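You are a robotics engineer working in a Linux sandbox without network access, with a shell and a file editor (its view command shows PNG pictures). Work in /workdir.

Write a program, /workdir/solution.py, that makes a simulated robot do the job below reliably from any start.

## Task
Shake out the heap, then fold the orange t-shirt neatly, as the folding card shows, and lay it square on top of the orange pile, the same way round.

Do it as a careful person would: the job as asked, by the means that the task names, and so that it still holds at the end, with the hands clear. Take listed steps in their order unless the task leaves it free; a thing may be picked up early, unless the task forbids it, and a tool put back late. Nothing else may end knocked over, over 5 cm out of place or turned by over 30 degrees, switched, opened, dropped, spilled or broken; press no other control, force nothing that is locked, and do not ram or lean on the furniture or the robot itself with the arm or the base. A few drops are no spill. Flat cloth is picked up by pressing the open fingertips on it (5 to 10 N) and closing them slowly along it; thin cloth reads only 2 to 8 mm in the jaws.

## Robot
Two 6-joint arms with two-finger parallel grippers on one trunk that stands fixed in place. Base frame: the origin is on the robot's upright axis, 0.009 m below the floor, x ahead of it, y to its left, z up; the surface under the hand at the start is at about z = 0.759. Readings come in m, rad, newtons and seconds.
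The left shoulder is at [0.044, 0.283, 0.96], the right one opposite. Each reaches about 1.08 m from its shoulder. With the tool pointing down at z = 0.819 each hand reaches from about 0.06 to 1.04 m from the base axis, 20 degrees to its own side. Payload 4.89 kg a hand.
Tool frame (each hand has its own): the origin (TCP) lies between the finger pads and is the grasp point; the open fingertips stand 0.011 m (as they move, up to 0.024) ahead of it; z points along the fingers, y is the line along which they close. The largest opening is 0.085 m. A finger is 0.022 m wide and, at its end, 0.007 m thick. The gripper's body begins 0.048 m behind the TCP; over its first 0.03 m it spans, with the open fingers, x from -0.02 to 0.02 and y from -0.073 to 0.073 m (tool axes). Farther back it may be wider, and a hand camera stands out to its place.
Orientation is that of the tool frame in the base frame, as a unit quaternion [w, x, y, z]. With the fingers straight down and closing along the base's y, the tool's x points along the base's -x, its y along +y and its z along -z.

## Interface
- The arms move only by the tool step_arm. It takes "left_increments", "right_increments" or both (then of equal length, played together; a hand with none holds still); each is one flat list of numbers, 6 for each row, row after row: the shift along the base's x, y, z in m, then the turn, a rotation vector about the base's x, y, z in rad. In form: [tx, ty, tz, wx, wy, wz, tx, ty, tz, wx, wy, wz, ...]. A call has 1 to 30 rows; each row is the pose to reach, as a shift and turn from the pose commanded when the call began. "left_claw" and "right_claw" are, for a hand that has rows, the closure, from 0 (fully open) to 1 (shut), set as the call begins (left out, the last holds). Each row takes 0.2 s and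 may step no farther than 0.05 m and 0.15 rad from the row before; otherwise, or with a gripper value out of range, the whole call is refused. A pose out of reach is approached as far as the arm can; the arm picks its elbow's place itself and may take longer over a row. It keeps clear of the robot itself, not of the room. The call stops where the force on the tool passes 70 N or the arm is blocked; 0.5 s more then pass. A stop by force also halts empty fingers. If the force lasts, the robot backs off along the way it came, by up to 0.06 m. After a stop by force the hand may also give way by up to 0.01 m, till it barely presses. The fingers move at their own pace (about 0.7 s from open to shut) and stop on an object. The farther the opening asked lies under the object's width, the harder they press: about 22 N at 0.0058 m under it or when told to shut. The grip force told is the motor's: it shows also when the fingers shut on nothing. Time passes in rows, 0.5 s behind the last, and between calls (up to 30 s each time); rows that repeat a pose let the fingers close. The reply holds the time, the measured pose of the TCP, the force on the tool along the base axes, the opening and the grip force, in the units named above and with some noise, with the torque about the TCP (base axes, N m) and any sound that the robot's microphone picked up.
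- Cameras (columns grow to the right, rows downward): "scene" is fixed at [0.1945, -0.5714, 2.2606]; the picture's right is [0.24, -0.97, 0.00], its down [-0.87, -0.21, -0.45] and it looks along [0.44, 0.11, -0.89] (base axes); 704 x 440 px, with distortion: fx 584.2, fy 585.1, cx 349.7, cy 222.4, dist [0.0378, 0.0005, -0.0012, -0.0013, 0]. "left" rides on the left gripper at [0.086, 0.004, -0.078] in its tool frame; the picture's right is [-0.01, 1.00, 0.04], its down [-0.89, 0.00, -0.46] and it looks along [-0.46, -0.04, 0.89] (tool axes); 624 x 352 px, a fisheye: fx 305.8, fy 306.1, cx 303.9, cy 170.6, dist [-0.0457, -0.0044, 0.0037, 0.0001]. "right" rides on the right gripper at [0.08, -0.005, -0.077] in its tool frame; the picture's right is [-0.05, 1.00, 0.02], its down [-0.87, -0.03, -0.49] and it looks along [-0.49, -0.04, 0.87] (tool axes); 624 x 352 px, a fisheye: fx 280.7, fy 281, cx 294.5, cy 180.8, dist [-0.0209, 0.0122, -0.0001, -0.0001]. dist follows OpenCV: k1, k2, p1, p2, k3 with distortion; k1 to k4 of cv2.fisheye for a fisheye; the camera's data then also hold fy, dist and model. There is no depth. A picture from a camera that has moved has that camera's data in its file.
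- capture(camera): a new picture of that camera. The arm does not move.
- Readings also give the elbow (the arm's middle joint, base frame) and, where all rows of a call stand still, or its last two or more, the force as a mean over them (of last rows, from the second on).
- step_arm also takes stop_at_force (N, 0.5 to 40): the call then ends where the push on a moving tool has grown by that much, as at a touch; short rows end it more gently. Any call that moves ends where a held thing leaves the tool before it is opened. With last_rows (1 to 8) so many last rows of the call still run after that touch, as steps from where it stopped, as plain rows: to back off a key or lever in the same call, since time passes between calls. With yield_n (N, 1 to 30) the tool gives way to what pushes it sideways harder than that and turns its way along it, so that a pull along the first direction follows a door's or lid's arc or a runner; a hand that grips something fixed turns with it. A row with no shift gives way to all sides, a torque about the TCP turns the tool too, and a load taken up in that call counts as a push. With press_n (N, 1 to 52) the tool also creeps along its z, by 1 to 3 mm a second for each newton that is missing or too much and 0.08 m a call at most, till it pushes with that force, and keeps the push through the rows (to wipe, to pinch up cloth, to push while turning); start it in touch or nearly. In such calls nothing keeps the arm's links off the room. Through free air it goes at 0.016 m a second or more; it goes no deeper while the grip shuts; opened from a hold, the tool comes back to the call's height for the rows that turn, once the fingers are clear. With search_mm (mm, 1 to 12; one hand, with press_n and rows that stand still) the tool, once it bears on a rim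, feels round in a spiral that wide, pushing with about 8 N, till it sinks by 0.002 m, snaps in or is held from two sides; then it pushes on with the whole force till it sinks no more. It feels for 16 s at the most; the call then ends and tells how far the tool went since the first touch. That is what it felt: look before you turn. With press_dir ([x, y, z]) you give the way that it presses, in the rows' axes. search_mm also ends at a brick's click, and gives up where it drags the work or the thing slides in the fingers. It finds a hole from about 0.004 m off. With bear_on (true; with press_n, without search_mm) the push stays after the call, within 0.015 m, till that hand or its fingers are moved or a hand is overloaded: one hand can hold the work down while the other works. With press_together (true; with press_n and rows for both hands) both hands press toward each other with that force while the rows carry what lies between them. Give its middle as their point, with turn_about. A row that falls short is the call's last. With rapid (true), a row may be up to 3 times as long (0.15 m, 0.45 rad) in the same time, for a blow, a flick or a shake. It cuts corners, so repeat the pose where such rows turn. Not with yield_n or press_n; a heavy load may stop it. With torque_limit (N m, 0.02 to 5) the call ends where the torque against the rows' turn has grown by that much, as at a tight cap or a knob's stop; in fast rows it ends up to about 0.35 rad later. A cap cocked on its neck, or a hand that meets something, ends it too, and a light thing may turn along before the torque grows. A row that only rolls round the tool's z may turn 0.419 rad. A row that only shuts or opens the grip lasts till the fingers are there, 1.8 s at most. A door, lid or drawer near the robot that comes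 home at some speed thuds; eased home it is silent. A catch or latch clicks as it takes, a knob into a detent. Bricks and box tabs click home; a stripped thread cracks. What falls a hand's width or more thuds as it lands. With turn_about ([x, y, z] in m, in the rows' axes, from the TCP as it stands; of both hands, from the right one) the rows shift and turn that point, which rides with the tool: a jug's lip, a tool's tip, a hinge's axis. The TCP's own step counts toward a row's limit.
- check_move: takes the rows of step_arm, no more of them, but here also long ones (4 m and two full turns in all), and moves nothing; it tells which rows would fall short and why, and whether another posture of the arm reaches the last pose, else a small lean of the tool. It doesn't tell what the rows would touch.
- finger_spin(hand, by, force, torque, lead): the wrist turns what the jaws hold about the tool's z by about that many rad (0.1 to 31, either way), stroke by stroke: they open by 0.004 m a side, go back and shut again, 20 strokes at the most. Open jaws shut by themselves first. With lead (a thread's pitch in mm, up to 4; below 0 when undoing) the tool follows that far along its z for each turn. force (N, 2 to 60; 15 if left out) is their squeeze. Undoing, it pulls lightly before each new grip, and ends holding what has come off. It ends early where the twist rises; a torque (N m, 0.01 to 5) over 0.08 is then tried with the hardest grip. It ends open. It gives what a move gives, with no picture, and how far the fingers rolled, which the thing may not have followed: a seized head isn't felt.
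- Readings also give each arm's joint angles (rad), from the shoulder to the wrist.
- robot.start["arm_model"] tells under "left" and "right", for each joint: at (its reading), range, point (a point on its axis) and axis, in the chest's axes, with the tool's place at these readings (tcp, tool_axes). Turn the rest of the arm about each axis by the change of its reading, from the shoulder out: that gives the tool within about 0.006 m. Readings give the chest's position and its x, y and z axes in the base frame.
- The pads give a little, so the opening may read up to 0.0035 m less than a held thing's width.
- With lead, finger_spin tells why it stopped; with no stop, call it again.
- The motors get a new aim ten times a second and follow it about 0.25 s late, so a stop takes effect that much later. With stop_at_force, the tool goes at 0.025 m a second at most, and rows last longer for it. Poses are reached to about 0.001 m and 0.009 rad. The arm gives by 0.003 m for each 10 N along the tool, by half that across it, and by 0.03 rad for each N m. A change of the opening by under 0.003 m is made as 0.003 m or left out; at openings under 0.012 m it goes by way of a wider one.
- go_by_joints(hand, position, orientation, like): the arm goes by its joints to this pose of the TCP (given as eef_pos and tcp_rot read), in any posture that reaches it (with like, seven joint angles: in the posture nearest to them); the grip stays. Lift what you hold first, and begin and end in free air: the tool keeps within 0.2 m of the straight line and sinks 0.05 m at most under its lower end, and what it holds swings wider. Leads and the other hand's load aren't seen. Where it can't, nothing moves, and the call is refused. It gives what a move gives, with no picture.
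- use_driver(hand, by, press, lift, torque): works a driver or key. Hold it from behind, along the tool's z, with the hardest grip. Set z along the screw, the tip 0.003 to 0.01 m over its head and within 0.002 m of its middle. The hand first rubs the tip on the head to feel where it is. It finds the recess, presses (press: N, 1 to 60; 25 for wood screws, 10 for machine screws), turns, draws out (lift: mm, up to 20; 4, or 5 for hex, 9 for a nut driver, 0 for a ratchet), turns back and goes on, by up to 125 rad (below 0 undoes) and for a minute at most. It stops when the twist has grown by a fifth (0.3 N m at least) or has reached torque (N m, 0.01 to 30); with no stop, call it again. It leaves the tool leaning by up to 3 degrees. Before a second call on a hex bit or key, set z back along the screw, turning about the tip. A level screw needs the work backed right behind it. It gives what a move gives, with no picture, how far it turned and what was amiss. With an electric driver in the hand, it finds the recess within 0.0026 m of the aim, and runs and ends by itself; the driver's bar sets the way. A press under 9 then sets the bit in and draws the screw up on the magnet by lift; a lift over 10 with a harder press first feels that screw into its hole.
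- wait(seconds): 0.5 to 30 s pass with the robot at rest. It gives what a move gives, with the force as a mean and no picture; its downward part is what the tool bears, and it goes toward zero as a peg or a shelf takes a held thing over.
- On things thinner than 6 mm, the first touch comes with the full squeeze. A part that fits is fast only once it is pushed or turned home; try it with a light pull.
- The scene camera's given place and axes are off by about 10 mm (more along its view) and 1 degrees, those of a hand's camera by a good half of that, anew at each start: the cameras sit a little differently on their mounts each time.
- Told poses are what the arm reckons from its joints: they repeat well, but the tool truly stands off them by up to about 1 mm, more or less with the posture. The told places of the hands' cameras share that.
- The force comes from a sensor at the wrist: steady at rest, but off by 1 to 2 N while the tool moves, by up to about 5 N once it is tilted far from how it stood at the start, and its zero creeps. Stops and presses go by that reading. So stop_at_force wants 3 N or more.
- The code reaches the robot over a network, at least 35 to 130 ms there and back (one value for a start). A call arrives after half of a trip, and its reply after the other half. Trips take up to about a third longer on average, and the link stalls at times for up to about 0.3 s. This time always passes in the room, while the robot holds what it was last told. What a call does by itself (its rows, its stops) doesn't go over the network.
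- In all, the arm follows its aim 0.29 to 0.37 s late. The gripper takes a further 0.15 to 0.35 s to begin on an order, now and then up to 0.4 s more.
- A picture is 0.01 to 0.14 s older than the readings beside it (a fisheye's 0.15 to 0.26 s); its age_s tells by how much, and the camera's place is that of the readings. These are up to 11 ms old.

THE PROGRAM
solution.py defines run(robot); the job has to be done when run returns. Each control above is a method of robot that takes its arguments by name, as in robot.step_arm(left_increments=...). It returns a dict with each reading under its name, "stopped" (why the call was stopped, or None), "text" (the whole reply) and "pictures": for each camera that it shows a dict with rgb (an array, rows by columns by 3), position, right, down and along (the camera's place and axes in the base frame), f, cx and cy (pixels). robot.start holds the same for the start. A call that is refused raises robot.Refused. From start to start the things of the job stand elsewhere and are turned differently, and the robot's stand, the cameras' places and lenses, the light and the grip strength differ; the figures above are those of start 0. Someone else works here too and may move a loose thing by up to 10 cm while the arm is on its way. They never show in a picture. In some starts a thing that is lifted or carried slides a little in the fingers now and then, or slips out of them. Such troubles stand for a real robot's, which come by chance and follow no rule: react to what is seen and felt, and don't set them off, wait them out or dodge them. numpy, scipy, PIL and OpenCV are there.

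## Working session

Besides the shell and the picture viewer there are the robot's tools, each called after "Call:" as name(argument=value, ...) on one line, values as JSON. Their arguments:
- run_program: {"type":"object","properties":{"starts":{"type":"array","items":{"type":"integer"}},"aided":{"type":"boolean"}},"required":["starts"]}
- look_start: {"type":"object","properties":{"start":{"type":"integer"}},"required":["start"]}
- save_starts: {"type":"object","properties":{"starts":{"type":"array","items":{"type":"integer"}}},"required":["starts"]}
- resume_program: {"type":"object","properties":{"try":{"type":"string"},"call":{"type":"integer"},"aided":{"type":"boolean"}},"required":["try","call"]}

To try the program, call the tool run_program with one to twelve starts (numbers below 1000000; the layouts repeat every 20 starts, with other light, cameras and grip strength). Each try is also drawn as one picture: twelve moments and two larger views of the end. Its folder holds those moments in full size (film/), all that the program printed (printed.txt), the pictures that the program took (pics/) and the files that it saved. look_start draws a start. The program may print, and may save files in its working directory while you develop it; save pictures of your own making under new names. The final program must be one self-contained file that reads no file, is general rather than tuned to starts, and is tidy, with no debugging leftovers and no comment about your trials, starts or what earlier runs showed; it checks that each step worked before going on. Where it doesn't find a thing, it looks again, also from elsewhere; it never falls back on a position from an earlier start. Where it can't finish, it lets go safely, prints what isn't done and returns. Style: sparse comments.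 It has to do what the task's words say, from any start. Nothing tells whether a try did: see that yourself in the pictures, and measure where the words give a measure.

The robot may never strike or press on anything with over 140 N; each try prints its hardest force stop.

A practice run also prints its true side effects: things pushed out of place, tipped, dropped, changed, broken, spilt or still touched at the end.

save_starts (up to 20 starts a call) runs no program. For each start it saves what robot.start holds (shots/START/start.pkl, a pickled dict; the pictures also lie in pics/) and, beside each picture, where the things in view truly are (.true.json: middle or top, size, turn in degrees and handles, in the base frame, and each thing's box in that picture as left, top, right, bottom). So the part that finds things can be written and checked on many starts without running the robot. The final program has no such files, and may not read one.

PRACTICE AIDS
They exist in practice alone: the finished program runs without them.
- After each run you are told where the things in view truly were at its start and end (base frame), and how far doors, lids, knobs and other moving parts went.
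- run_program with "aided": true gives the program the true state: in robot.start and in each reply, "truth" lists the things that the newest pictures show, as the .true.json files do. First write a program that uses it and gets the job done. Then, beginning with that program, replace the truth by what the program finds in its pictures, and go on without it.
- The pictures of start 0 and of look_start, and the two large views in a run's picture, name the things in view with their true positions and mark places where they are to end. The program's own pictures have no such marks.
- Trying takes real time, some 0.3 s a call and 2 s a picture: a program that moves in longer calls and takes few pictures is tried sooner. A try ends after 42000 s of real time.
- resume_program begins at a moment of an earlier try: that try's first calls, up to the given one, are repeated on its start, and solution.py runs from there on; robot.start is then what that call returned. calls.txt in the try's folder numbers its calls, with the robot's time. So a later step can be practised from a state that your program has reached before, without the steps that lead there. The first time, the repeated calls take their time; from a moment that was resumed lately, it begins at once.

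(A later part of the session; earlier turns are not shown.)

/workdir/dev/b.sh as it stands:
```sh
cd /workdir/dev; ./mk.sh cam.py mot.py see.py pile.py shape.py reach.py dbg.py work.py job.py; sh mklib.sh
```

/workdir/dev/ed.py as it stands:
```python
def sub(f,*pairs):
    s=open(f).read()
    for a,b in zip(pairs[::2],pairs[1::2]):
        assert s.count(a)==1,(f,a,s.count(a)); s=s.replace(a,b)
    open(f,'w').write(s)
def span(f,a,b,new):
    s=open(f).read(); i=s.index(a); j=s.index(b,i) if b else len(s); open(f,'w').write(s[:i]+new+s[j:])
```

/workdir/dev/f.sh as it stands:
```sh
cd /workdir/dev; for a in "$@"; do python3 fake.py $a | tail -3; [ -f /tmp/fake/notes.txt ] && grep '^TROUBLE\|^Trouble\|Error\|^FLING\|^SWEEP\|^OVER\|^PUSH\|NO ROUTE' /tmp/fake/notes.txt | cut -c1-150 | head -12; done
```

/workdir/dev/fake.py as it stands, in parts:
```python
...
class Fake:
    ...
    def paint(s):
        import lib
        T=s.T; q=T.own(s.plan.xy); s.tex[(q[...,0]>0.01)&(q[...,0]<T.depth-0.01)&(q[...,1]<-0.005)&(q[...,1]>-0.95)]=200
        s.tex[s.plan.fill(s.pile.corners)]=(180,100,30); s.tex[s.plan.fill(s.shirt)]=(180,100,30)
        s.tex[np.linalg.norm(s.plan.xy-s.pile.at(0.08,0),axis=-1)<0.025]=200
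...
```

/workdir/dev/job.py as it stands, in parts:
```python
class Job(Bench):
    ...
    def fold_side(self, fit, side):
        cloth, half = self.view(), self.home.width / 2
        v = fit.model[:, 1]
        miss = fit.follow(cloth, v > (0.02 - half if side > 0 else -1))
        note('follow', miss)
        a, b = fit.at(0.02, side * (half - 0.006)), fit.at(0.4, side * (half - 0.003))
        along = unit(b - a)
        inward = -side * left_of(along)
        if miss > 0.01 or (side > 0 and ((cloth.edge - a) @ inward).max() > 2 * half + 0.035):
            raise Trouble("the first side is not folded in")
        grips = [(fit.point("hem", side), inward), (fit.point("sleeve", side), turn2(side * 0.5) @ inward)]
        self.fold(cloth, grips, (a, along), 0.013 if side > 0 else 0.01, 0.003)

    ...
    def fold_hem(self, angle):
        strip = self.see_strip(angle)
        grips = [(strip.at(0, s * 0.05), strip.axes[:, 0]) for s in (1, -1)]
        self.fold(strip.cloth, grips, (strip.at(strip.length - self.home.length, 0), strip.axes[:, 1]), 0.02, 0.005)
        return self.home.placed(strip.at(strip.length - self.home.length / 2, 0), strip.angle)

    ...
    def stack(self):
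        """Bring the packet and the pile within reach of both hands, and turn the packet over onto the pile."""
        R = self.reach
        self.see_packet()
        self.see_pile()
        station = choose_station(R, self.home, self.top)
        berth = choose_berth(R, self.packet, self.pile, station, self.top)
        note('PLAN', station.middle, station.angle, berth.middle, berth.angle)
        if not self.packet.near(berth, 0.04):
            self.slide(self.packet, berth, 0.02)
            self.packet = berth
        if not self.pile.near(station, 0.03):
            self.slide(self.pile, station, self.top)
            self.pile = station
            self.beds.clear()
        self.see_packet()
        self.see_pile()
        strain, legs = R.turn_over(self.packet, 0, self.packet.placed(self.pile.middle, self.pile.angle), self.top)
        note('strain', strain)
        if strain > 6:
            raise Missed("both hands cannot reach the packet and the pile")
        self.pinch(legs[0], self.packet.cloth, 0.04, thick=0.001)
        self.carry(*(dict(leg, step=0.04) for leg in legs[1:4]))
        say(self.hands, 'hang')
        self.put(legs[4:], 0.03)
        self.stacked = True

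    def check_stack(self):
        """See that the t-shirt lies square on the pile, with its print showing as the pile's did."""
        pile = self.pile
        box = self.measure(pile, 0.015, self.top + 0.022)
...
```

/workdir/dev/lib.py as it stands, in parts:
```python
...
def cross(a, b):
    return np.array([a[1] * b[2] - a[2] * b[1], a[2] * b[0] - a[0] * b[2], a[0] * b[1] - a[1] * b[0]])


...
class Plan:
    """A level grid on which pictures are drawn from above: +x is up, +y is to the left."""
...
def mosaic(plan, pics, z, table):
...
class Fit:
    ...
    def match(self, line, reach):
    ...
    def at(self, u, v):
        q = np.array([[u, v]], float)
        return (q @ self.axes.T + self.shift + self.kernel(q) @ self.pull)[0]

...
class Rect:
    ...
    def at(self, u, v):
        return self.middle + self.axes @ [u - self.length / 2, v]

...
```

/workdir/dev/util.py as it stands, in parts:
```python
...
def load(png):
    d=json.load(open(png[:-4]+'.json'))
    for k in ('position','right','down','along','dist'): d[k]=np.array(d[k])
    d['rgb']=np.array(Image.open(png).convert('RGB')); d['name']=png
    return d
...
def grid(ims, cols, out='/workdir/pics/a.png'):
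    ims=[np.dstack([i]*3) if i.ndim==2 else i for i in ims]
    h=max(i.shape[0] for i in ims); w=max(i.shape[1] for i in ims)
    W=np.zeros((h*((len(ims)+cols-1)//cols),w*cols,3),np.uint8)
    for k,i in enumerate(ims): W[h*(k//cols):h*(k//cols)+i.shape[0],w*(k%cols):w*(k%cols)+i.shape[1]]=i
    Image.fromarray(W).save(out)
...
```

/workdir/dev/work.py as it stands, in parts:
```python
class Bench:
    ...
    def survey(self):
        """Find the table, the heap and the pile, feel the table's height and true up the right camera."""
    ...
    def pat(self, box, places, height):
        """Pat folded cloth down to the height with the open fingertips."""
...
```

View /workdir/pics/a.png

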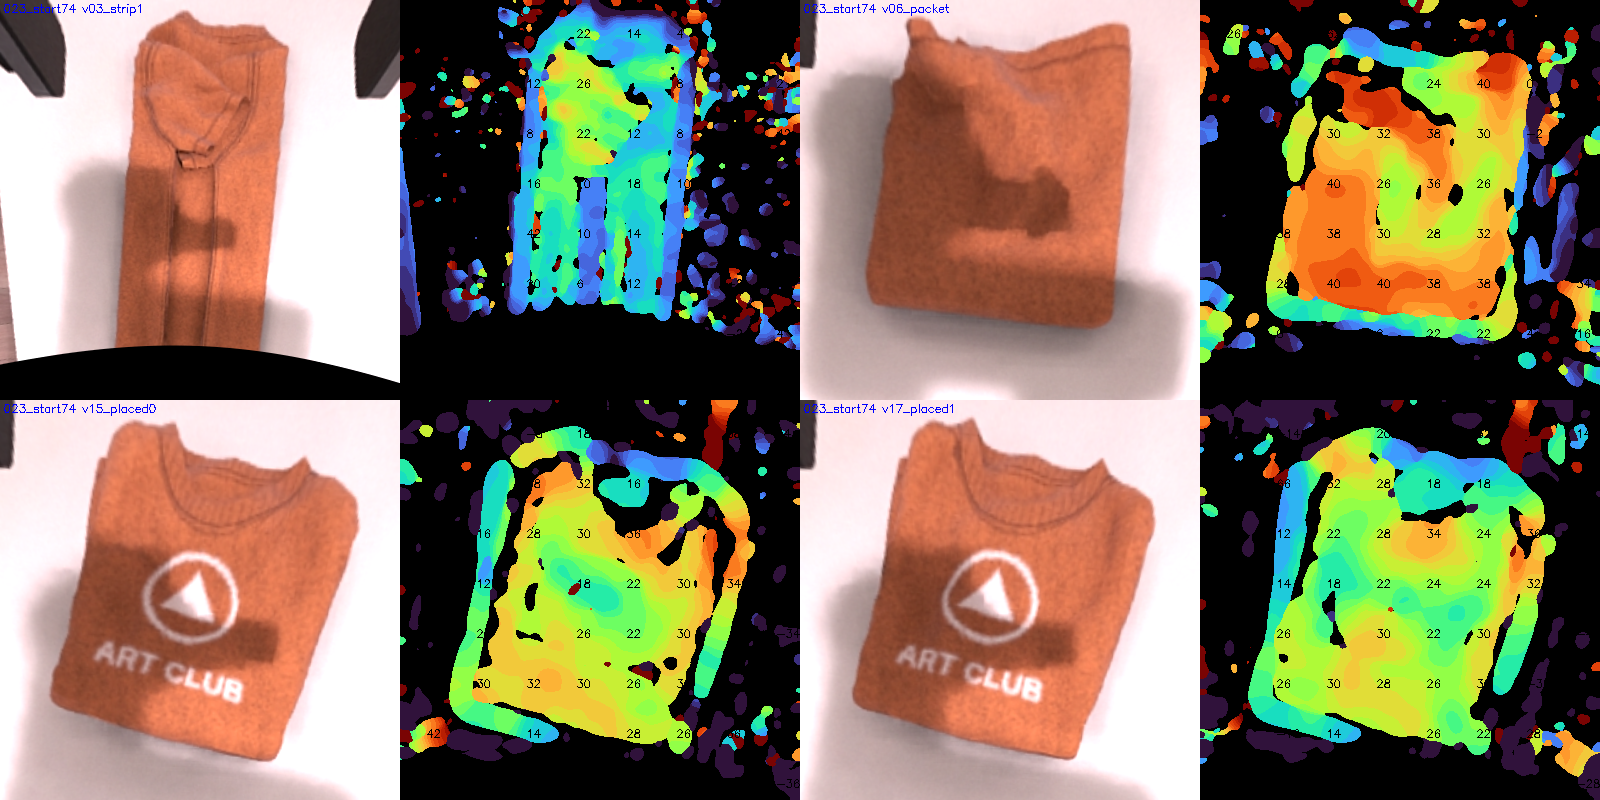

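```bash
cd /workdir/dev && python3 - <<'E'
from ed import *
sub('job.py',
"fit.at(0.02, side * (half - 0.006)), fit.at(0.4, side * (half - 0.003))","fit.at(0.02, side * (half - 0.007)), fit.at(0.4, side * (half - 0.005))",
"(strip.at(strip.length - self.home.length, 0), strip.axes[:, 1])","(strip.at(strip.length - self.home.length - 0.004, 0), strip.axes[:, 1])",
'''        self.stacked = True

''','''        self.stacked = True
        with suppress(Missed):
            self.pat(self.pile, [(u, side * 0.055) for side in (1, -1) for u in (0.07, 0.125)[::side]], self.top + 0.008)

''')
sub('dbg.py',"> 420:","> 1100:")
E
sh b.sh; sh f.sh 1 19 4 2>&1 | cut -c1-120; sh b.sh
```

```text
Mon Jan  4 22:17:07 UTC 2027
Done: the t-shirt lies folded on the orange pile.
sim 329.3999999999999
SWEEP 1 0.56 0.0
OVER [0. 0. 2. 5.] [0.186 0.168] 0.0014520085825268144 print 0.8915816326530613 [ 1. -0.]
PUSH [1. 3.] 0.01 [0.186 0.168]
Traceback (most recent call last):
  File "/workdir/dev/fake.py", line 54, in <module>
    os.makedirs('/tmp/fake',exist_ok=True); os.system('rm -f /tmp/fake/*'); F=Fake(int(sys.argv[1])); os.chdir('/tmp/fak
                                                                              ~~~~^^^^^^^^^^^^^^^^^^
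  File "/workdir/dev/fake.py", line 16, in __init__
    s.plan=lib.Plan((0,-1.3),(1.3,0.9),0.002); s.T=T=lib.Table(s.P,0.75); s.n=0
                                                     ~~~~~~~~~^^^^^^^^^^
  File "/workdir/dev/lib.py", line 409, in __init__
    side = profile(mesh(ys, np.arange(0.4, 0.85, 0.008))[..., ::-1] @ turn2(a).T, step)[3:-3]
           ~~~~~~~^^^^^^^^^^^^^^^^^^^^^^^^^^^^^^^^^^^^^^^^^^^^^^^^^^^^^^^^^^^^^^^^^^^^^
  File "/workdir/dev/lib.py", line 401, in profile
    return np.min([ndimage.maximum_filter1d(s, 5) for s in per_camera], 0) + 0.3 * np.mean(per_camera, 0)
           ~~~~~~^^^^^^^^^^^^^^^^^^^^^^^^^^^^^^^^^^^^^^^^^^^^^^^^^^^^^^^^^
ValueError: zero-size array to reduction operation minimum which has no identity
Done: the t-shirt lies folded on the orange pile.
sim 326.9999999999999
SWEEP 1 0.5249297981235648 0.0
OVER [0. 0. 1. 6.] [0.183 0.16 ] 0.001244303700483151 print 0.8944658944658945 [ 1. -0.]
PUSH [1. 2.] -0.0 [0.184 0.16 ]
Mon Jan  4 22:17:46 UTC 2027
```

Call:
run_program(starts=[80,81,83,84,85,88,92,93,94,97,98,99], aided=true)

```text
start 80: the program ran to its end; ended at 545 s after 296 calls; force stops 0; side effects: none; picture: runs/024_start80/film.png
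truly, at the start (base frame, m): orange t-shirt middle [0.8, -0.05, 0.791], its own corners (two of the hem, then the upper outer ends) [[0.872, -0.017, 0.761], [0.807, -0.051, 0.761], [0.718, 0.024, 0.76], [0.879, -0.102, 0.76]], the middle of its top edge [0.713, -0.059, 0.764], 20% lying open; folded orange t-shirt middle [0.645, -0.574, 0.789]; folded orange t-shirt middle [0.645, -0.574, 0.769]
truly, at the end (base frame, m): orange t-shirt middle [0.64, -0.554, 0.805], its own corners (two of the hem, then the upper outer ends) [[0.717, -0.6, 0.803], [0.669, -0.642, 0.809], [0.689, -0.563, 0.803], [0.65, -0.596, 0.813]], the middle of its top edge [0.713, -0.64, 0.802], 27% lying open; folded orange t-shirt middle [0.647, -0.564, 0.785]; folded orange t-shirt middle [0.65, -0.567, 0.768]
truly, parts that move: light switch rocker turns from -7 (shut) to 7 (open) degrees: 7 at the start, 7 to 7 on the way, 7 at the end; door lever turns from 0 (shut) to 40 (open) degrees: -0 at the start, -0 to -0 on the way, -0 at the end
Done: the t-shirt lies folded on the orange pile.

start 81: the program ran to its end; ended at 406 s after 228 calls; force stops 0; side effects: none; picture: runs/024_start81/film.png
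truly, at the start (base frame, m): orange t-shirt middle [0.742, 0.011, 0.79], its own corners (two of the hem, then the upper outer ends) [[0.82, -0.002, 0.76], [0.748, 0.006, 0.76], [0.716, 0.118, 0.759], [0.778, -0.076, 0.759]], the middle of its top edge [0.666, 0.052, 0.763], 20% lying open
truly, at the end (base frame, m): orange t-shirt middle [0.424, -0.506, 0.805], its own corners (two of the hem, then the upper outer ends) [[0.512, -0.467, 0.799], [0.506, -0.538, 0.799], [0.449, -0.446, 0.804], [0.472, -0.568, 0.813]], the middle of its top edge [0.541, -0.514, 0.801], 26% lying open; folded orange t-shirt middle [0.437, -0.503, 0.784]; folded orange t-shirt middle [0.438, -0.505, 0.767]
truly, parts that move: light switch rocker turns from -7 (shut) to 7 (open) degrees: 7 at the start, 7 to 7 on the way, 7 at the end; door lever turns from 0 (shut) to 40 (open) degrees: -0 at the start, -0 to -0 on the way, -0 at the end
Done: the t-shirt lies folded on the orange pile.

start 83: the program ran to its end; ended at 496 s after 271 calls; force stops 0; side effects: none; picture: runs/024_start83/film.png
truly, at the start (base frame, m): orange t-shirt middle [0.722, 0.014, 0.785], its own corners (two of the hem, then the upper outer ends) [[0.801, 0.004, 0.755], [0.728, 0.009, 0.755], [0.692, 0.12, 0.755], [0.762, -0.072, 0.755]], the middle of its top edge [0.644, 0.051, 0.759], 20% lying open; folded orange t-shirt middle [0.516, -0.571, 0.783]; folded orange t-shirt middle [0.516, -0.571, 0.763]
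truly, at the end (base frame, m): orange t-shirt middle [0.502, -0.576, 0.801], its own corners (two of the hem, then the upper outer ends) [[0.57, -0.498, 0.798], [0.6, -0.558, 0.803], [0.495, -0.518, 0.795], [0.565, -0.621, 0.805]], the middle of its top edge [0.611, -0.533, 0.795], 27% lying open; folded orange t-shirt middle [0.514, -0.57, 0.78]; folded orange t-shirt middle [0.514, -0.571, 0.762]
truly, parts that move: light switch rocker turns from -7 (shut) to 7 (open) degrees: 7 at the start, 7 to 7 on the way, 7 at the end; door lever turns from 0 (shut) to 40 (open) degrees: -0 at the start, -0 to -0 on the way, -0 at the end
Done: the t-shirt lies folded on the orange pile.

start 84: the program ran to its end; ended at 430 s after 225 calls; force stops 0; side effects: none; picture: runs/024_start84/film.png
truly, at the start (base frame, m): orange t-shirt middle [0.737, 0.188, 0.773], its own corners (two of the hem, then the upper outer ends) [[0.816, 0.179, 0.743], [0.743, 0.183, 0.743], [0.705, 0.294, 0.743], [0.778, 0.103, 0.743]], the middle of its top edge [0.658, 0.225, 0.747], 20% lying open; folded orange t-shirt middle [0.388, -0.44, 0.772]; folded orange t-shirt middle [0.388, -0.44, 0.752]
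truly, at the end (base frame, m): orange t-shirt middle [0.371, -0.436, 0.788], its own corners (two of the hem, then the upper outer ends) [[0.476, -0.409, 0.785], [0.46, -0.481, 0.787], [0.422, -0.388, 0.787], [0.387, -0.496, 0.794]], the middle of its top edge [0.49, -0.451, 0.784], 27% lying open; folded orange t-shirt middle [0.384, -0.435, 0.768]; folded orange t-shirt middle [0.384, -0.436, 0.75]
truly, parts that move: light switch rocker turns from -7 (shut) to 7 (open) degrees: 7 at the start, 7 to 7 on the way, 7 at the end; door lever turns from 0 (shut) to 40 (open) degrees: -0 at the start, -0 to -0 on the way, -0 at the end
Done: the t-shirt lies folded on the orange pile.

start 85: the program ran to its end; ended at 458 s after 247 calls; force stops 0; side effects: none; picture: runs/024_start85/film.png
truly, at the start (base frame, m): orange t-shirt middle [0.744, -0.053, 0.784], its own corners (two of the hem, then the upper outer ends) [[0.822, -0.07, 0.754], [0.75, -0.058, 0.754], [0.723, 0.055, 0.753], [0.776, -0.142, 0.753]], the middle of its top edge [0.67, -0.008, 0.757], 21% lying open
truly, at the end (base frame, m): orange t-shirt middle [0.432, -0.6, 0.799], its own corners (two of the hem, then the upper outer ends) [[0.508, -0.542, 0.792], [0.51, -0.633, 0.798], [0.47, -0.556, 0.794], [0.49, -0.648, 0.806]], the middle of its top edge [0.556, -0.579, 0.795], 28% lying open; folded orange t-shirt middle [0.445, -0.6, 0.779]; folded orange t-shirt middle [0.445, -0.601, 0.761]
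truly, parts that move: light switch rocker turns from -7 (shut) to 7 (open) degrees: 7 at the start, 7 to 7 on the way, 7 at the end; door lever turns from 0 (shut) to 40 (open) degrees: -0 at the start, -0 to -0 on the way, -0 at the end
Done: the t-shirt lies folded on the orange pile.

start 88: the program ran to its end; ended at 459 s after 250 calls; force stops 0; side effects: none; picture: runs/024_start88/film.png
truly, at the start (base frame, m): orange t-shirt middle [0.706, 0.231, 0.79], its own corners (two of the hem, then the upper outer ends) [[0.785, 0.223, 0.759], [0.712, 0.226, 0.759], [0.673, 0.336, 0.759], [0.748, 0.147, 0.759]], the middle of its top edge [0.627, 0.267, 0.763], 20% lying open
truly, at the end (base frame, m): orange t-shirt middle [0.411, -0.382, 0.804], its own corners (two of the hem, then the upper outer ends) [[0.462, -0.322, 0.804], [0.489, -0.378, 0.803], [0.434, -0.327, 0.805], [0.467, -0.413, 0.806]], the middle of its top edge [0.521, -0.321, 0.801], 27% lying open; folded orange t-shirt middle [0.422, -0.377, 0.784]; folded orange t-shirt middle [0.424, -0.378, 0.766]; red drape middle [0.399, -0.644, 0.777], its own corners [[0.366, -0.629, 0.759], [0.322, -0.698, 0.775], [0.473, -0.701, 0.759], [0.42, -0.555, 0.759]], 28% lying open
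truly, parts that move: light switch rocker turns from -7 (shut) to 7 (open) degrees: 7 at the start, 7 to 7 on the way, 7 at the end; door lever turns from 0 (shut) to 40 (open) degrees: -0 at the start, -0 to -0 on the way, -0 at the end
Done: the t-shirt lies folded on the orange pile.

start 92: the program ran to its end; ended at 429 s after 238 calls; force stops 0; side effects: none; picture: runs/024_start92/film.png
truly, at the start (base frame, m): orange t-shirt middle [0.706, 0.205, 0.784], its own corners (two of the hem, then the upper outer ends) [[0.783, 0.186, 0.754], [0.712, 0.2, 0.754], [0.689, 0.314, 0.754], [0.735, 0.116, 0.754]], the middle of its top edge [0.633, 0.252, 0.758], 20% lying open; folded orange t-shirt middle [0.456, -0.358, 0.783]; folded orange t-shirt middle [0.456, -0.358, 0.763]
truly, at the end (base frame, m): orange t-shirt middle [0.448, -0.35, 0.801], its own corners (two of the hem, then the upper outer ends) [[0.541, -0.368, 0.805], [0.517, -0.417, 0.8], [0.49, -0.319, 0.797], [0.464, -0.376, 0.8]], the middle of its top edge [0.552, -0.407, 0.795], 26% lying open; folded orange t-shirt middle [0.458, -0.354, 0.78]; folded orange t-shirt middle [0.458, -0.355, 0.762]; red drape middle [0.426, -0.63, 0.771], its own corners [[0.393, -0.616, 0.753], [0.351, -0.687, 0.77], [0.503, -0.684, 0.753], [0.443, -0.54, 0.753]], 28% lying open
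truly, parts that move: light switch rocker turns from -7 (shut) to 7 (open) degrees: 7 at the start, 7 to 7 on the way, 7 at the end; door lever turns from 0 (shut) to 40 (open) degrees: -0 at the start, -0 to -0 on the way, -0 at the end
Done: the t-shirt lies folded on the orange pile.

start 93: the program ran to its end; ended at 465 s after 258 calls; force stops 0; side effects: none; picture: runs/024_start93/film.png
truly, at the start (base frame, m): orange t-shirt middle [0.783, 0.036, 0.782], its own corners (two of the hem, then the upper outer ends) [[0.862, 0.032, 0.752], [0.789, 0.032, 0.752], [0.744, 0.139, 0.752], [0.829, -0.046, 0.752]], the middle of its top edge [0.702, 0.067, 0.756], 21% lying open; folded orange t-shirt middle [0.551, -0.542, 0.78]; folded orange t-shirt middle [0.551, -0.542, 0.76]
truly, at the end (base frame, m): orange t-shirt middle [0.536, -0.529, 0.797], its own corners (two of the hem, then the upper outer ends) [[0.627, -0.539, 0.796], [0.592, -0.613, 0.792], [0.596, -0.486, 0.796], [0.549, -0.598, 0.808]], the middle of its top edge [0.647, -0.582, 0.793], 27% lying open; folded orange t-shirt middle [0.547, -0.537, 0.777]; folded orange t-shirt middle [0.548, -0.538, 0.759]
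truly, parts that move: light switch rocker turns from -7 (shut) to 7 (open) degrees: 7 at the start, 7 to 7 on the way, 7 at the end; door lever turns from 0 (shut) to 40 (open) degrees: -0 at the start, -0 to -0 on the way, -0 at the end
Done: the t-shirt lies folded on the orange pile.

start 94: the program ran to its end; ended at 471 s after 257 calls; force stops 0; side effects: none; picture: runs/024_start94/film.png
truly, at the start (base frame, m): orange t-shirt middle [0.783, -0.22, 0.779], its own corners (two of the hem, then the upper outer ends) [[0.861, -0.23, 0.749], [0.789, -0.225, 0.749], [0.751, -0.115, 0.749], [0.823, -0.306, 0.749]], the middle of its top edge [0.704, -0.184, 0.753], 20% lying open; folded orange t-shirt middle [0.511, -0.823, 0.777]
truly, at the end (base frame, m): orange t-shirt middle [0.497, -0.829, 0.793], its own corners (two of the hem, then the upper outer ends) [[0.536, -0.743, 0.792], [0.606, -0.82, 0.791], [0.492, -0.777, 0.791], [0.558, -0.869, 0.798]], the middle of its top edge [0.595, -0.761, 0.79], 28% lying open; folded orange t-shirt middle [0.504, -0.824, 0.773]; folded orange t-shirt middle [0.506, -0.825, 0.756]
truly, parts that move: light switch rocker turns from -7 (shut) to 7 (open) degrees: 7 at the start, 7 to 7 on the way, 7 at the end; door lever turns from 0 (shut) to 40 (open) degrees: -0 at the start, -0 to -0 on the way, -0 at the end
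Done: the t-shirt lies folded on the orange pile.

start 97: the program ran to its end; ended at 446 s after 257 calls; force stops 0; side effects: none; picture: runs/024_start97/film.png
truly, at the start (base frame, m): orange t-shirt middle [0.859, -0.137, 0.785], its own corners (two of the hem, then the upper outer ends) [[0.938, -0.138, 0.755], [0.865, -0.141, 0.755], [0.817, -0.035, 0.755], [0.908, -0.218, 0.755]], the middle of its top edge [0.777, -0.108, 0.759], 21% lying open; folded orange t-shirt middle [0.45, -0.612, 0.783]; folded orange t-shirt middle [0.45, -0.612, 0.763]
truly, at the end (base frame, m): orange t-shirt middle [0.432, -0.614, 0.799], its own corners (two of the hem, then the upper outer ends) [[0.477, -0.524, 0.791], [0.523, -0.602, 0.794], [0.431, -0.553, 0.798], [0.5, -0.657, 0.806]], the middle of its top edge [0.543, -0.551, 0.796], 28% lying open; folded orange t-shirt middle [0.446, -0.608, 0.779]; folded orange t-shirt middle [0.448, -0.609, 0.762]
truly, parts that move: light switch rocker turns from -7 (shut) to 7 (open) degrees: 7 at the start, 7 to 7 on the way, 7 at the end; door lever turns from 0 (shut) to 40 (open) degrees: -0 at the start, -0 to -0 on the way, -0 at the end
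Done: the t-shirt lies folded on the orange pile.

start 98: the program ran to its end; ended at 488 s after 269 calls; force stops 0; side effects: none; picture: runs/024_start98/film.png
truly, at the start (base frame, m): orange t-shirt middle [0.864, -0.203, 0.786], its own corners (two of the hem, then the upper outer ends) [[0.934, -0.165, 0.756], [0.872, -0.204, 0.756], [0.777, -0.135, 0.756], [0.946, -0.249, 0.756]], the middle of its top edge [0.779, -0.219, 0.76], 21% lying open; folded orange t-shirt middle [0.618, -0.752, 0.785]; folded orange t-shirt middle [0.618, -0.752, 0.765]
truly, at the end (base frame, m): orange t-shirt middle [0.608, -0.741, 0.802], its own corners (two of the hem, then the upper outer ends) [[0.695, -0.778, 0.795], [0.623, -0.803, 0.801], [0.662, -0.749, 0.802], [0.614, -0.817, 0.808]], the middle of its top edge [0.694, -0.84, 0.797], 29% lying open; folded orange t-shirt middle [0.612, -0.751, 0.781]; folded orange t-shirt middle [0.614, -0.754, 0.763]
truly, parts that move: light switch rocker turns from -7 (shut) to 7 (open) degrees: 7 at the start, 7 to 7 on the way, 7 at the end; door lever turns from 0 (shut) to 40 (open) degrees: -0 at the start, -0 to -0 on the way, -0 at the end
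Done: the t-shirt lies folded on the orange pile.

start 99: the program ran to its end; ended at 472 s after 262 calls; force stops 0; side effects: none; picture: runs/024_start99/film.png
truly, at the start (base frame, m): orange t-shirt middle [0.73, 0.12, 0.788], its own corners (two of the hem, then the upper outer ends) [[0.81, 0.117, 0.758], [0.737, 0.116, 0.758], [0.691, 0.223, 0.758], [0.777, 0.038, 0.758]], the middle of its top edge [0.649, 0.151, 0.762], 21% lying open; door lever middle [1.035, 0.448, 1.027], turned to -0.0 degrees (shut 0.0, open 40.0); folded orange t-shirt middle [0.425, -0.53, 0.787]
truly, at the end (base frame, m): orange t-shirt middle [0.412, -0.525, 0.803], its own corners (two of the hem, then the upper outer ends) [[0.497, -0.508, 0.807], [0.49, -0.573, 0.8], [0.42, -0.505, 0.803], [0.452, -0.544, 0.816]], the middle of its top edge [0.53, -0.534, 0.799], 27% lying open; folded orange t-shirt middle [0.422, -0.523, 0.783]; folded orange t-shirt middle [0.423, -0.525, 0.765]
truly, parts that move: door lever turns from 0 (shut) to 40 (open) degrees: -0 at the start, -0 to -0 on the way, -0 at the end; light switch rocker turns from -7 (shut) to 7 (open) degrees: 7 at the start, 7 to 7 on the way, 7 at the end
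Done: the t-shirt lies folded on the orange pile.
```

```bash
cd /workdir/dev; R=$(cd ../runs; ls -d 024*); python3 notes.py $R; python3 t12.py $R
```

```text
024_start80 real 3399 v04:0.0297 (4.1/2.9) spread 0.492(4.1/2.9) v06:0.1017p1600 (2.9/2.9) spread 0.312(2.9/2.9) [SWEEP 1 .520 .0] v08:0.1424 [FIT .008 .440 .443] (3.5/2.9) spread 0.311(3.5/2.9) [SWEEP 1 .520 .0] v10:0.1406 [FIT .009 .438 .413] (3.2/4.9) spread 0.406(2.9/4.3) v12:0.1336p4272 [FIT .009 .400 .450] (3.2/2.9) spread 0.308(3.2/2.9) [SWEEP 1 .520 .0] v14:0.1419 [FIT .010 .439 .431] v15:0.141 (3.2/4.3) v17:0.1054 [HOVER v18_hover 4.2] (2.9/2.0) v19:0.0724 [STRIP [0.434 .165] .007 1.009] v21:0.0742 [STRIP [0.43  .171] .006 1.009] (1.7/3.2) [PACKET [0.208 .171] .005 .998] [PACKET [0.211 .171] .006 .996] (6.4/6.1) [OVER [14.  5.  2.  6.] [0.222 .178] .007 print 1.020 [2. .]] [VERDICT [-115,-75] [-111,85] [98,-79] [97,91] neck [102,-1] top 27 seen [-3,0]] [PUSH [ 1. 10.] .03 [0.215 .181]]

024_start81 real 2738 v03:0.0308 (2.9/2.6) spread 0.433(2.9/1.9) v05:0.1017p1696 (1.9/2.9) spread 0.309(1.9/2.9) [SWEEP 1 .548 .0] v07:0.1479 [FIT .005 .439 .492] v08:0.1478 (2.9/2.9) v10:0.1085 (1.9/2.9) v12:0.0684 [STRIP [0.428 .158] .007 1.009] v14:0.0699 [STRIP [0.429 .161] .007 1.012] (2.9/2.9) [PACKET [0.206 .16 ] .005 1.007] [PACKET [0.208 .165] .007 1.007] (6.1/6.1) [OVER [8. . 2. 3.] [0.224 .175] .005 print .938 [ . -7.]] [VERDICT [-116,-83] [-107,75] [99,-87] [89,85] neck [103,-10] top 24 seen [-4,-1]] [PUSH [-6.  1.] -0.04 [0.225 .17 ]]

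024_start83 real 2966 v04:0.0301 (2.1/2.4) spread 0.439(2.1/2.4) v06:0.0997p1444 (2.1/2.4) spread 0.302(2.1/2.4) [SWEEP 1 .512 .0] v08:0.1491 [FIT .005 .437 .494] v09:0.15 (2.4/2.7) v11:0.109 (2.1/2.7) v13:0.07 [STRIP [0.431 .162] .007 1.004] v15:0.0731 [STRIP [0.427 .17 ] .007 1.007] (2.4/3.3) [PACKET [0.204 .167] .005 1.008] [PACKET [0.208 .174] .004 1.005] (6.0/6.9) [OVER [ 8.  2.  5. 11.] [0.225 .184] .006 print 1.013 [ 1. -3.]] [VERDICT [-110,-83] [-105,83] [98,-82] [100,76] neck [104,-13] top 24 seen [-3,1]] [PUSH [  7. 166.] .06 [0.224 .177]] [PUSH [21. 11.] .1 [0.223 .176]] [PUSH [-2.  .] .04 [0.221 .178]]

024_start84 real 2848 v03:0.0315 (1.9/2.9) spread 0.498(1.9/2.9) v05:0.1024p1764 (2.9/2.4) spread 0.313(2.9/2.4) [SWEEP 1 .548 .0] v07:0.1469 [FIT .005 .435 .495] v08:0.1467 (2.9/2.4) v10:0.1075 (1.6/3.2) v12:0.0696 [STRIP [0.429 .159] .007 1.017] v14:0.0719 [STRIP [0.426 .167] .006 1.013] (2.4/2.4) [PACKET [0.207 .17 ] .008 1.011] [PACKET [0.207 .171] .007 1.004] (6.0/6.0) [OVER [6. 1. 2. 1.] [0.225 .176] .004 print .948 [ 3. -2.]] [VERDICT [-108,-83] [-108,80] [97,-85] [99,78] neck [107,0] top 26 seen [-4,1]] [PUSH [-3.  2.] -0.04 [0.224 .174]]

024_start85 real 2982 v03:0.0296 (3.6/2.7) spread 0.439(3.2/2.4) v05:0.0997p2324 (2.4/2.7) spread 0.310(2.4/2.7) [SWEEP 1 .527 .0] v07:0.1468 [FIT .006 .442 .483] v08:0.1484 (2.4/3.2) v10:0.109 (2.0/2.7) v12:0.0736 [STRIP [0.436 .167] .007 1.009] v14:0.0754 [STRIP [0.433 .174] .009 1.002] (2.0/2.0) [PACKET [0.216 .168] .006 1.004] [PACKET [0.217 .169] .007 .999] (6.0/5.6) [OVER [ 7. -0. 12.  9.] [0.232 .177] .009 print .960 [9. 5.]] [VERDICT [-106,-82] [-108,88] [104,-73] [98,94] neck [111,4] top 25 seen [-4,1]] [PUSH [ 28. 164.] -0.28 [0.231 .174]] [PUSH [ . 11.] -0.03 [0.233 .174]]

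024_start88 real 2815 v04:0.0306 (3.3/2.7) spread 0.506(2.7/2.7) v06:0.1021p1744 (2.4/2.7) spread 0.310(2.4/2.7) [SWEEP 1 .542 .0] v08:0.145 [FIT .006 .434 .488] v09:0.145 (2.7/3.6) v11:0.1051 (3.3/3.3) v13:0.068 [STRIP [0.427 .158] .006 1.008] v15:0.0708 [STRIP [0.425 .166] .006 1.003] (2.1/4.5) [PACKET [0.215 .164] .005 1.001] [PACKET [0.217 .165] .005 .996] (8.1/8.4) [OVER [10.  1. 11.  4.] [0.235 .175] .006 print .918 [9. 6.]] [VERDICT [-111,-74] [-112,78] [99,-69] [102,88] neck [113,7] top 24 seen [-5,1]] [PUSH [ 26. 217.] -0.13 [0.231 .174]] [PUSH [7. 5.] .05 [0.233 .173]]

024_start92 real 2972 v04:0.0317 (2.0/2.8) spread 0.434(2.0/2.8) v06:0.0999p1400 (2.0/3.2) spread 0.304(2.0/3.2) [SWEEP 1 .542 .0] v08:0.1482 [FIT .007 .441 .474] v09:0.1478 (2.8/2.4) v11:0.1085 (2.0/1.5) v13:0.0715 [STRIP [0.437 .162] .009 1.007] v15:0.0716 [STRIP [0.434 .164] .009 1.007] (0.0/2.4) (2.8/2.4) [PACKET [0.211 .167] .006 1.013] [PACKET [0.212 .167] .007 1.007] (5.6/5.6) [OVER [6. 1. 4. 2.] [0.226 .175] .005 print .971 [ 6. -0.]] [VERDICT [-112,-76] [-106,79] [98,-82] [101,76] neck [107,-4] top 28 seen [-4,2]] [PUSH [4. 1.] -0.01 [0.224 .173]]

024_start93 real 2842 v04:0.0316 (2.0/3.2) spread 0.444(2.0/2.0) v06:0.0987p1356 (2.3/2.9) spread 0.303(2.0/2.9) [SWEEP 1 .542 .0] v08:0.1476 [FIT .006 .438 .492] v09:0.1483 (3.2/3.2) v11:0.1089 (2.3/2.3) v13:0.0706 [STRIP [0.431 .162] .008 1.008] v15:0.0736 [STRIP [0.429 .17 ] .006 1.010] (3.2/2.9) [PACKET [0.206 .167] .006 1.004] [PACKET [0.208 .17 ] .006 .998] (6.8/6.4) [OVER [ 8.  6.  4. -1.] [0.227 .173] .013 print .945 [4. 6.]] [VERDICT [-106,-81] [-109,88] [119,-55] [94,87] neck [109,-1] top 24 seen [-2,2]] [PUSH [ 19. 135.] -0.01 [0.228 .17 ]] [PUSH [-1.  5.] -0.02 [0.227 .173]]

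024_start94 real 2864 v04:0.029 (2.8/2.0) spread 0.423(2.8/2.0) v06:0.0975p1188 (2.0/2.0) spread 0.306(2.0/2.0) [SWEEP 1 .542 .0] v08:0.1453 [FIT .005 .435 .485] v09:0.1464 (2.8/2.4) v11:0.1081 (2.4/2.4) v13:0.0707 [STRIP [0.43  .163] .007 1.009] v15:0.074 [STRIP [0.426 .174] .007 1.002] (2.4/2.8) [PACKET [0.206 .177] .009 1.023] [PACKET [0.207 .178] .008 1.016] (5.6/6.0) [OVER [ 3.  5.  5. 19.] [0.225 .193] .007 print 1.001 [3. 3.]] [VERDICT [-106,-81] [-107,88] [104,-85] [105,78] neck [111,-1] top 22 seen [0,1]] [PUSH [-54. 216.] -0.46 [0.227 .182]] [PUSH [-4.  2.] -0.05 [0.226 .182]]

024_start97 real 2921 v04:0.0309 (2.4/1.8) spread 0.432(2.4/1.8) v06:0.096p1348 (2.1/2.1) spread 0.304(2.1/2.1) [SWEEP 1 .56 .0] v08:0.1456 [FIT .006 .443 .489] v09:0.1466 (2.4/2.4) v11:0.1073 (3.2/1.8) v13:0.071 [STRIP [0.441 .162] .006 .992] v15:0.0737 [STRIP [0.435 .17 ] .007 .997] [HOVER v16_hover 5.6] (1.8/2.4) [PACKET [0.21  .169] .005 .995] [PACKET [0.21  .168] .006 .998] (5.9/5.9) [OVER [11.  1.  9. 15.] [0.235 .177] .012 print 1.011 [-0.  8.]] [VERDICT [-114,-81] [-114,79] [104,-66] [96,79] neck [112,2] top 22 seen [-5,0]] [PUSH [-27. 193.] -0.43 [0.233 .173]] [PUSH [-3.  5.] -0.04 [0.237 .172]]

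024_start98 real 2981 v04:0.0298 (3.2/2.9) spread 0.437(2.9/1.6) v06:0.0983p1648 (2.9/2.3) spread 0.308(2.9/2.3) [SWEEP 1 .56 .0] v08:0.1451 [FIT .005 .436 .488] v09:0.145 (3.2/2.9) v11:0.1072 (2.9/1.6) v13:0.0681 [STRIP [0.43  .159] .010 .996] v15:0.0714 [STRIP [0.428 .17 ] .008 .983] (2.9/2.9) [PACKET [0.216 .17 ] .005 .982] [PACKET [0.214 .171] .005 .979] (7.2/6.8) [OVER [18.  3. 18. 12.] [0.24  .183] .006 print .954 [10.  8.]] [VERDICT [-108,-77] [-108,86] [132,-48] [97,99] neck [120,3] top 24 seen [1,2]] [PUSH [-66. 172.] -0.03 [0.232 .183]] [PUSH [13.  8.] .12 [0.235 .184]] [PUSH [ 1. -4.] .02 [0.236 .184]]

024_start99 real 2955 v03:0.0297 (2.4/3.2) spread 0.440(2.4/2.4) v05:0.0987p1084 (2.4/3.2) spread 0.305(2.4/3.2) [SWEEP 1 .516 .0] v07:0.1419 [FIT .008 .440 .451] (3.5/3.5) spread 0.310(3.5/3.5) [SWEEP 1 .516 .0] v09:0.141 [FIT .008 .438 .436] v10:0.1416 (2.4/3.2) v12:0.1078 (3.2/2.4) v14:0.0722 [STRIP [0.427 .168] .008 1.005] v16:0.0739 [STRIP [0.428 .172] .007 1.003] (2.7/2.7) [PACKET [0.207 .172] .008 1.007] [PACKET [0.209 .173] .005 1.007] (6.7/7.3) [OVER [5. 5. 4. 3.] [0.224 .179] .005 print .913 [ 6. -2.]] [VERDICT [-109,-84] [-103,84] [97,-85] [94,89] neck [107,-8] top 28 seen [-3,2]] [PUSH [ 35. 126.] -0.19 [0.223 .175]] [PUSH [-1.  3.] -0.03 [0.225 .174]]
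```

View /workdir/pics/a.png

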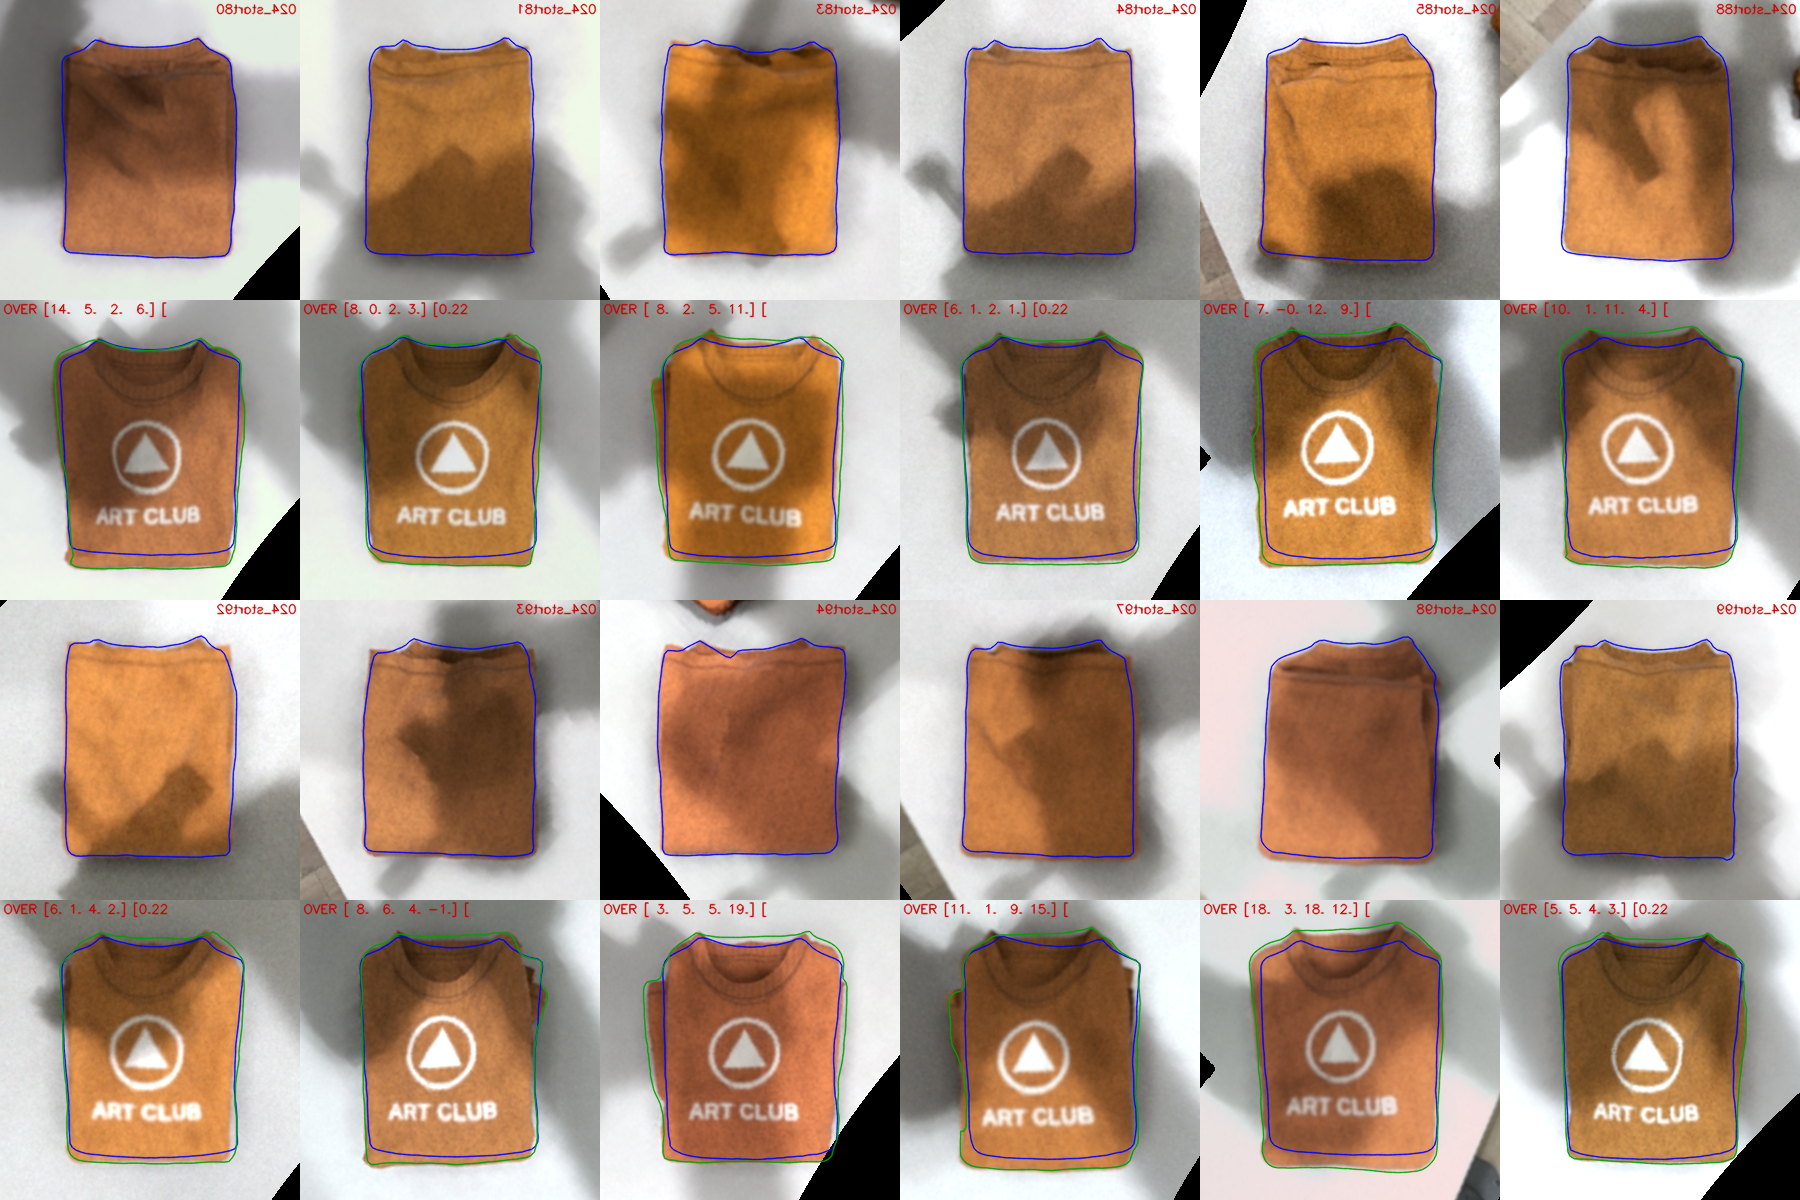

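```bash
cd /workdir/dev && cat > t17.py <<'E'
import re,glob,numpy as np,sys
for f in sorted(g for p in sys.argv[1:] for g in glob.glob(f'/workdir/runs/{p}*/notes.txt')):
    L=open(f).read().split('\n'); e=[i for i,l in enumerate(L) if l.startswith('OVER')]
    for e in e:
        out=[]; s=max(i for i in range(e) if L[i].startswith('STRIP'))
        for i in range(s,e):
            m=re.match(r'== (press|hang|laid|released) .* L \[(.*?)\] (\S+) .* R \[(.*?)\]',L[i])
            if m and 'own' in L[i+1] and float(m[3])<0.06:
                a,b=(np.array(m[k].split(),float) for k in (2,4)); v=(a-b)*[1,1,0]; v/=np.linalg.norm(v); u=np.cross(v,[0,0,1])
                o=np.array(eval(re.search(r'own (\[\[.*?\]\])',L[i+1])[1]))[:2]
                q=((o-(a+b)/2)@np.c_[u,v]*1000).round().astype(int)
                out.append(m[1][:4]+' '+('%d,%d'%tuple(q[:,1]))+(' u%d,%d'%tuple(q[:,0]) if m[1]=='hang' else ''))
        print(f.split('/')[-2],' | '.join(out))
E
python3 t17.py 024; python3 - <<'E'
from st3d import *
ims=[]
for run,ns in (('024_start80',(8,10,14,21)),('024_start99',(7,9)),('024_start94',(13,15)),('024_start97',(13,15))):
    T=survey(run)[1]
    for n in ns:
        V=pickle.load(open(f'/workdir/runs/{run}/v{n:02d}_view.pkl','rb')); plan=Plan(V['c']-0.28,V['c']+0.28,0.56/340)
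        ims.append(paint(plan,mosaic(plan,V['pics'],V['z'],T)[0],text=f"{run} {n} {V['truth']['lies_open']}"))
for r in (94,97,83,93,98):
    ims.append(cv2.imread(glob.glob(f'/workdir/runs/024_start{r}/v*side*.jpg')[0])[:340,140:480,::-1])
grid(ims,5)
E
```

```text
024_start80 pres -16,16 | laid -14,33 | rele -11,16 | pres 14,-13 | hang 19,-29 u-7,-15 | laid 29,-30 | rele 28,-32
024_start81 pres -19,9 | laid -16,11 | rele -14,10 | pres 11,-14 | hang 32,-29 u-11,-10 | laid 41,-31 | rele 42,-28
024_start83 pres -13,14 | laid -11,21 | rele -9,21 | pres 11,-18 | hang 34,-30 u-1,-4 | laid 38,-29 | rele 36,-30
024_start84 pres -13,16 | laid -10,18 | rele -8,17 | pres 7,-20 | hang 25,-37 u-12,-18 | laid 39,-34 | rele 39,-34
024_start85 pres -17,13 | laid -28,18 | rele -23,17 | pres 15,-22 | hang 32,-47 u-15,-17 | laid 46,-45 | rele 43,-48
024_start88 pres -17,6 | laid -13,5 | rele -16,5 | pres 15,-9 | hang 31,-27 u-20,-16 | laid 31,-30 | rele 32,-30
024_start92 pres -17,7 | pres -22,8 | laid -17,23 | rele -12,13 | pres 17,-8 | hang 23,-26 u-12,-10 | laid 26,-31 | rele 26,-30
024_start93 pres -23,14 | laid -17,13 | rele -19,12 | pres 9,-21 | hang 12,-52 u-25,-18 | laid 26,-55 | rele 27,-54
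024_start94 pres -28,19 | laid -28,25 | rele -31,35 | pres 22,-48 | hang 42,-61 u-14,-9 | laid 49,-59 | rele 52,-54
024_start97 pres -24,19 | laid -15,11 | rele -29,13 | pres 26,-17 | hang 45,-36 u-32,-16 | laid 59,-33 | rele 58,-34
024_start98 pres -12,-3 | laid -9,15 | rele -13,17 | pres 15,-16 | hang 34,-26 u-20,-10 | laid 44,-28 | rele 42,-30
024_start99 pres -11,12 | laid -17,16 | rele -11,12 | pres 3,-20 | hang 13,-47 u-16,-11 | laid 16,-48 | rele 17,-47
```

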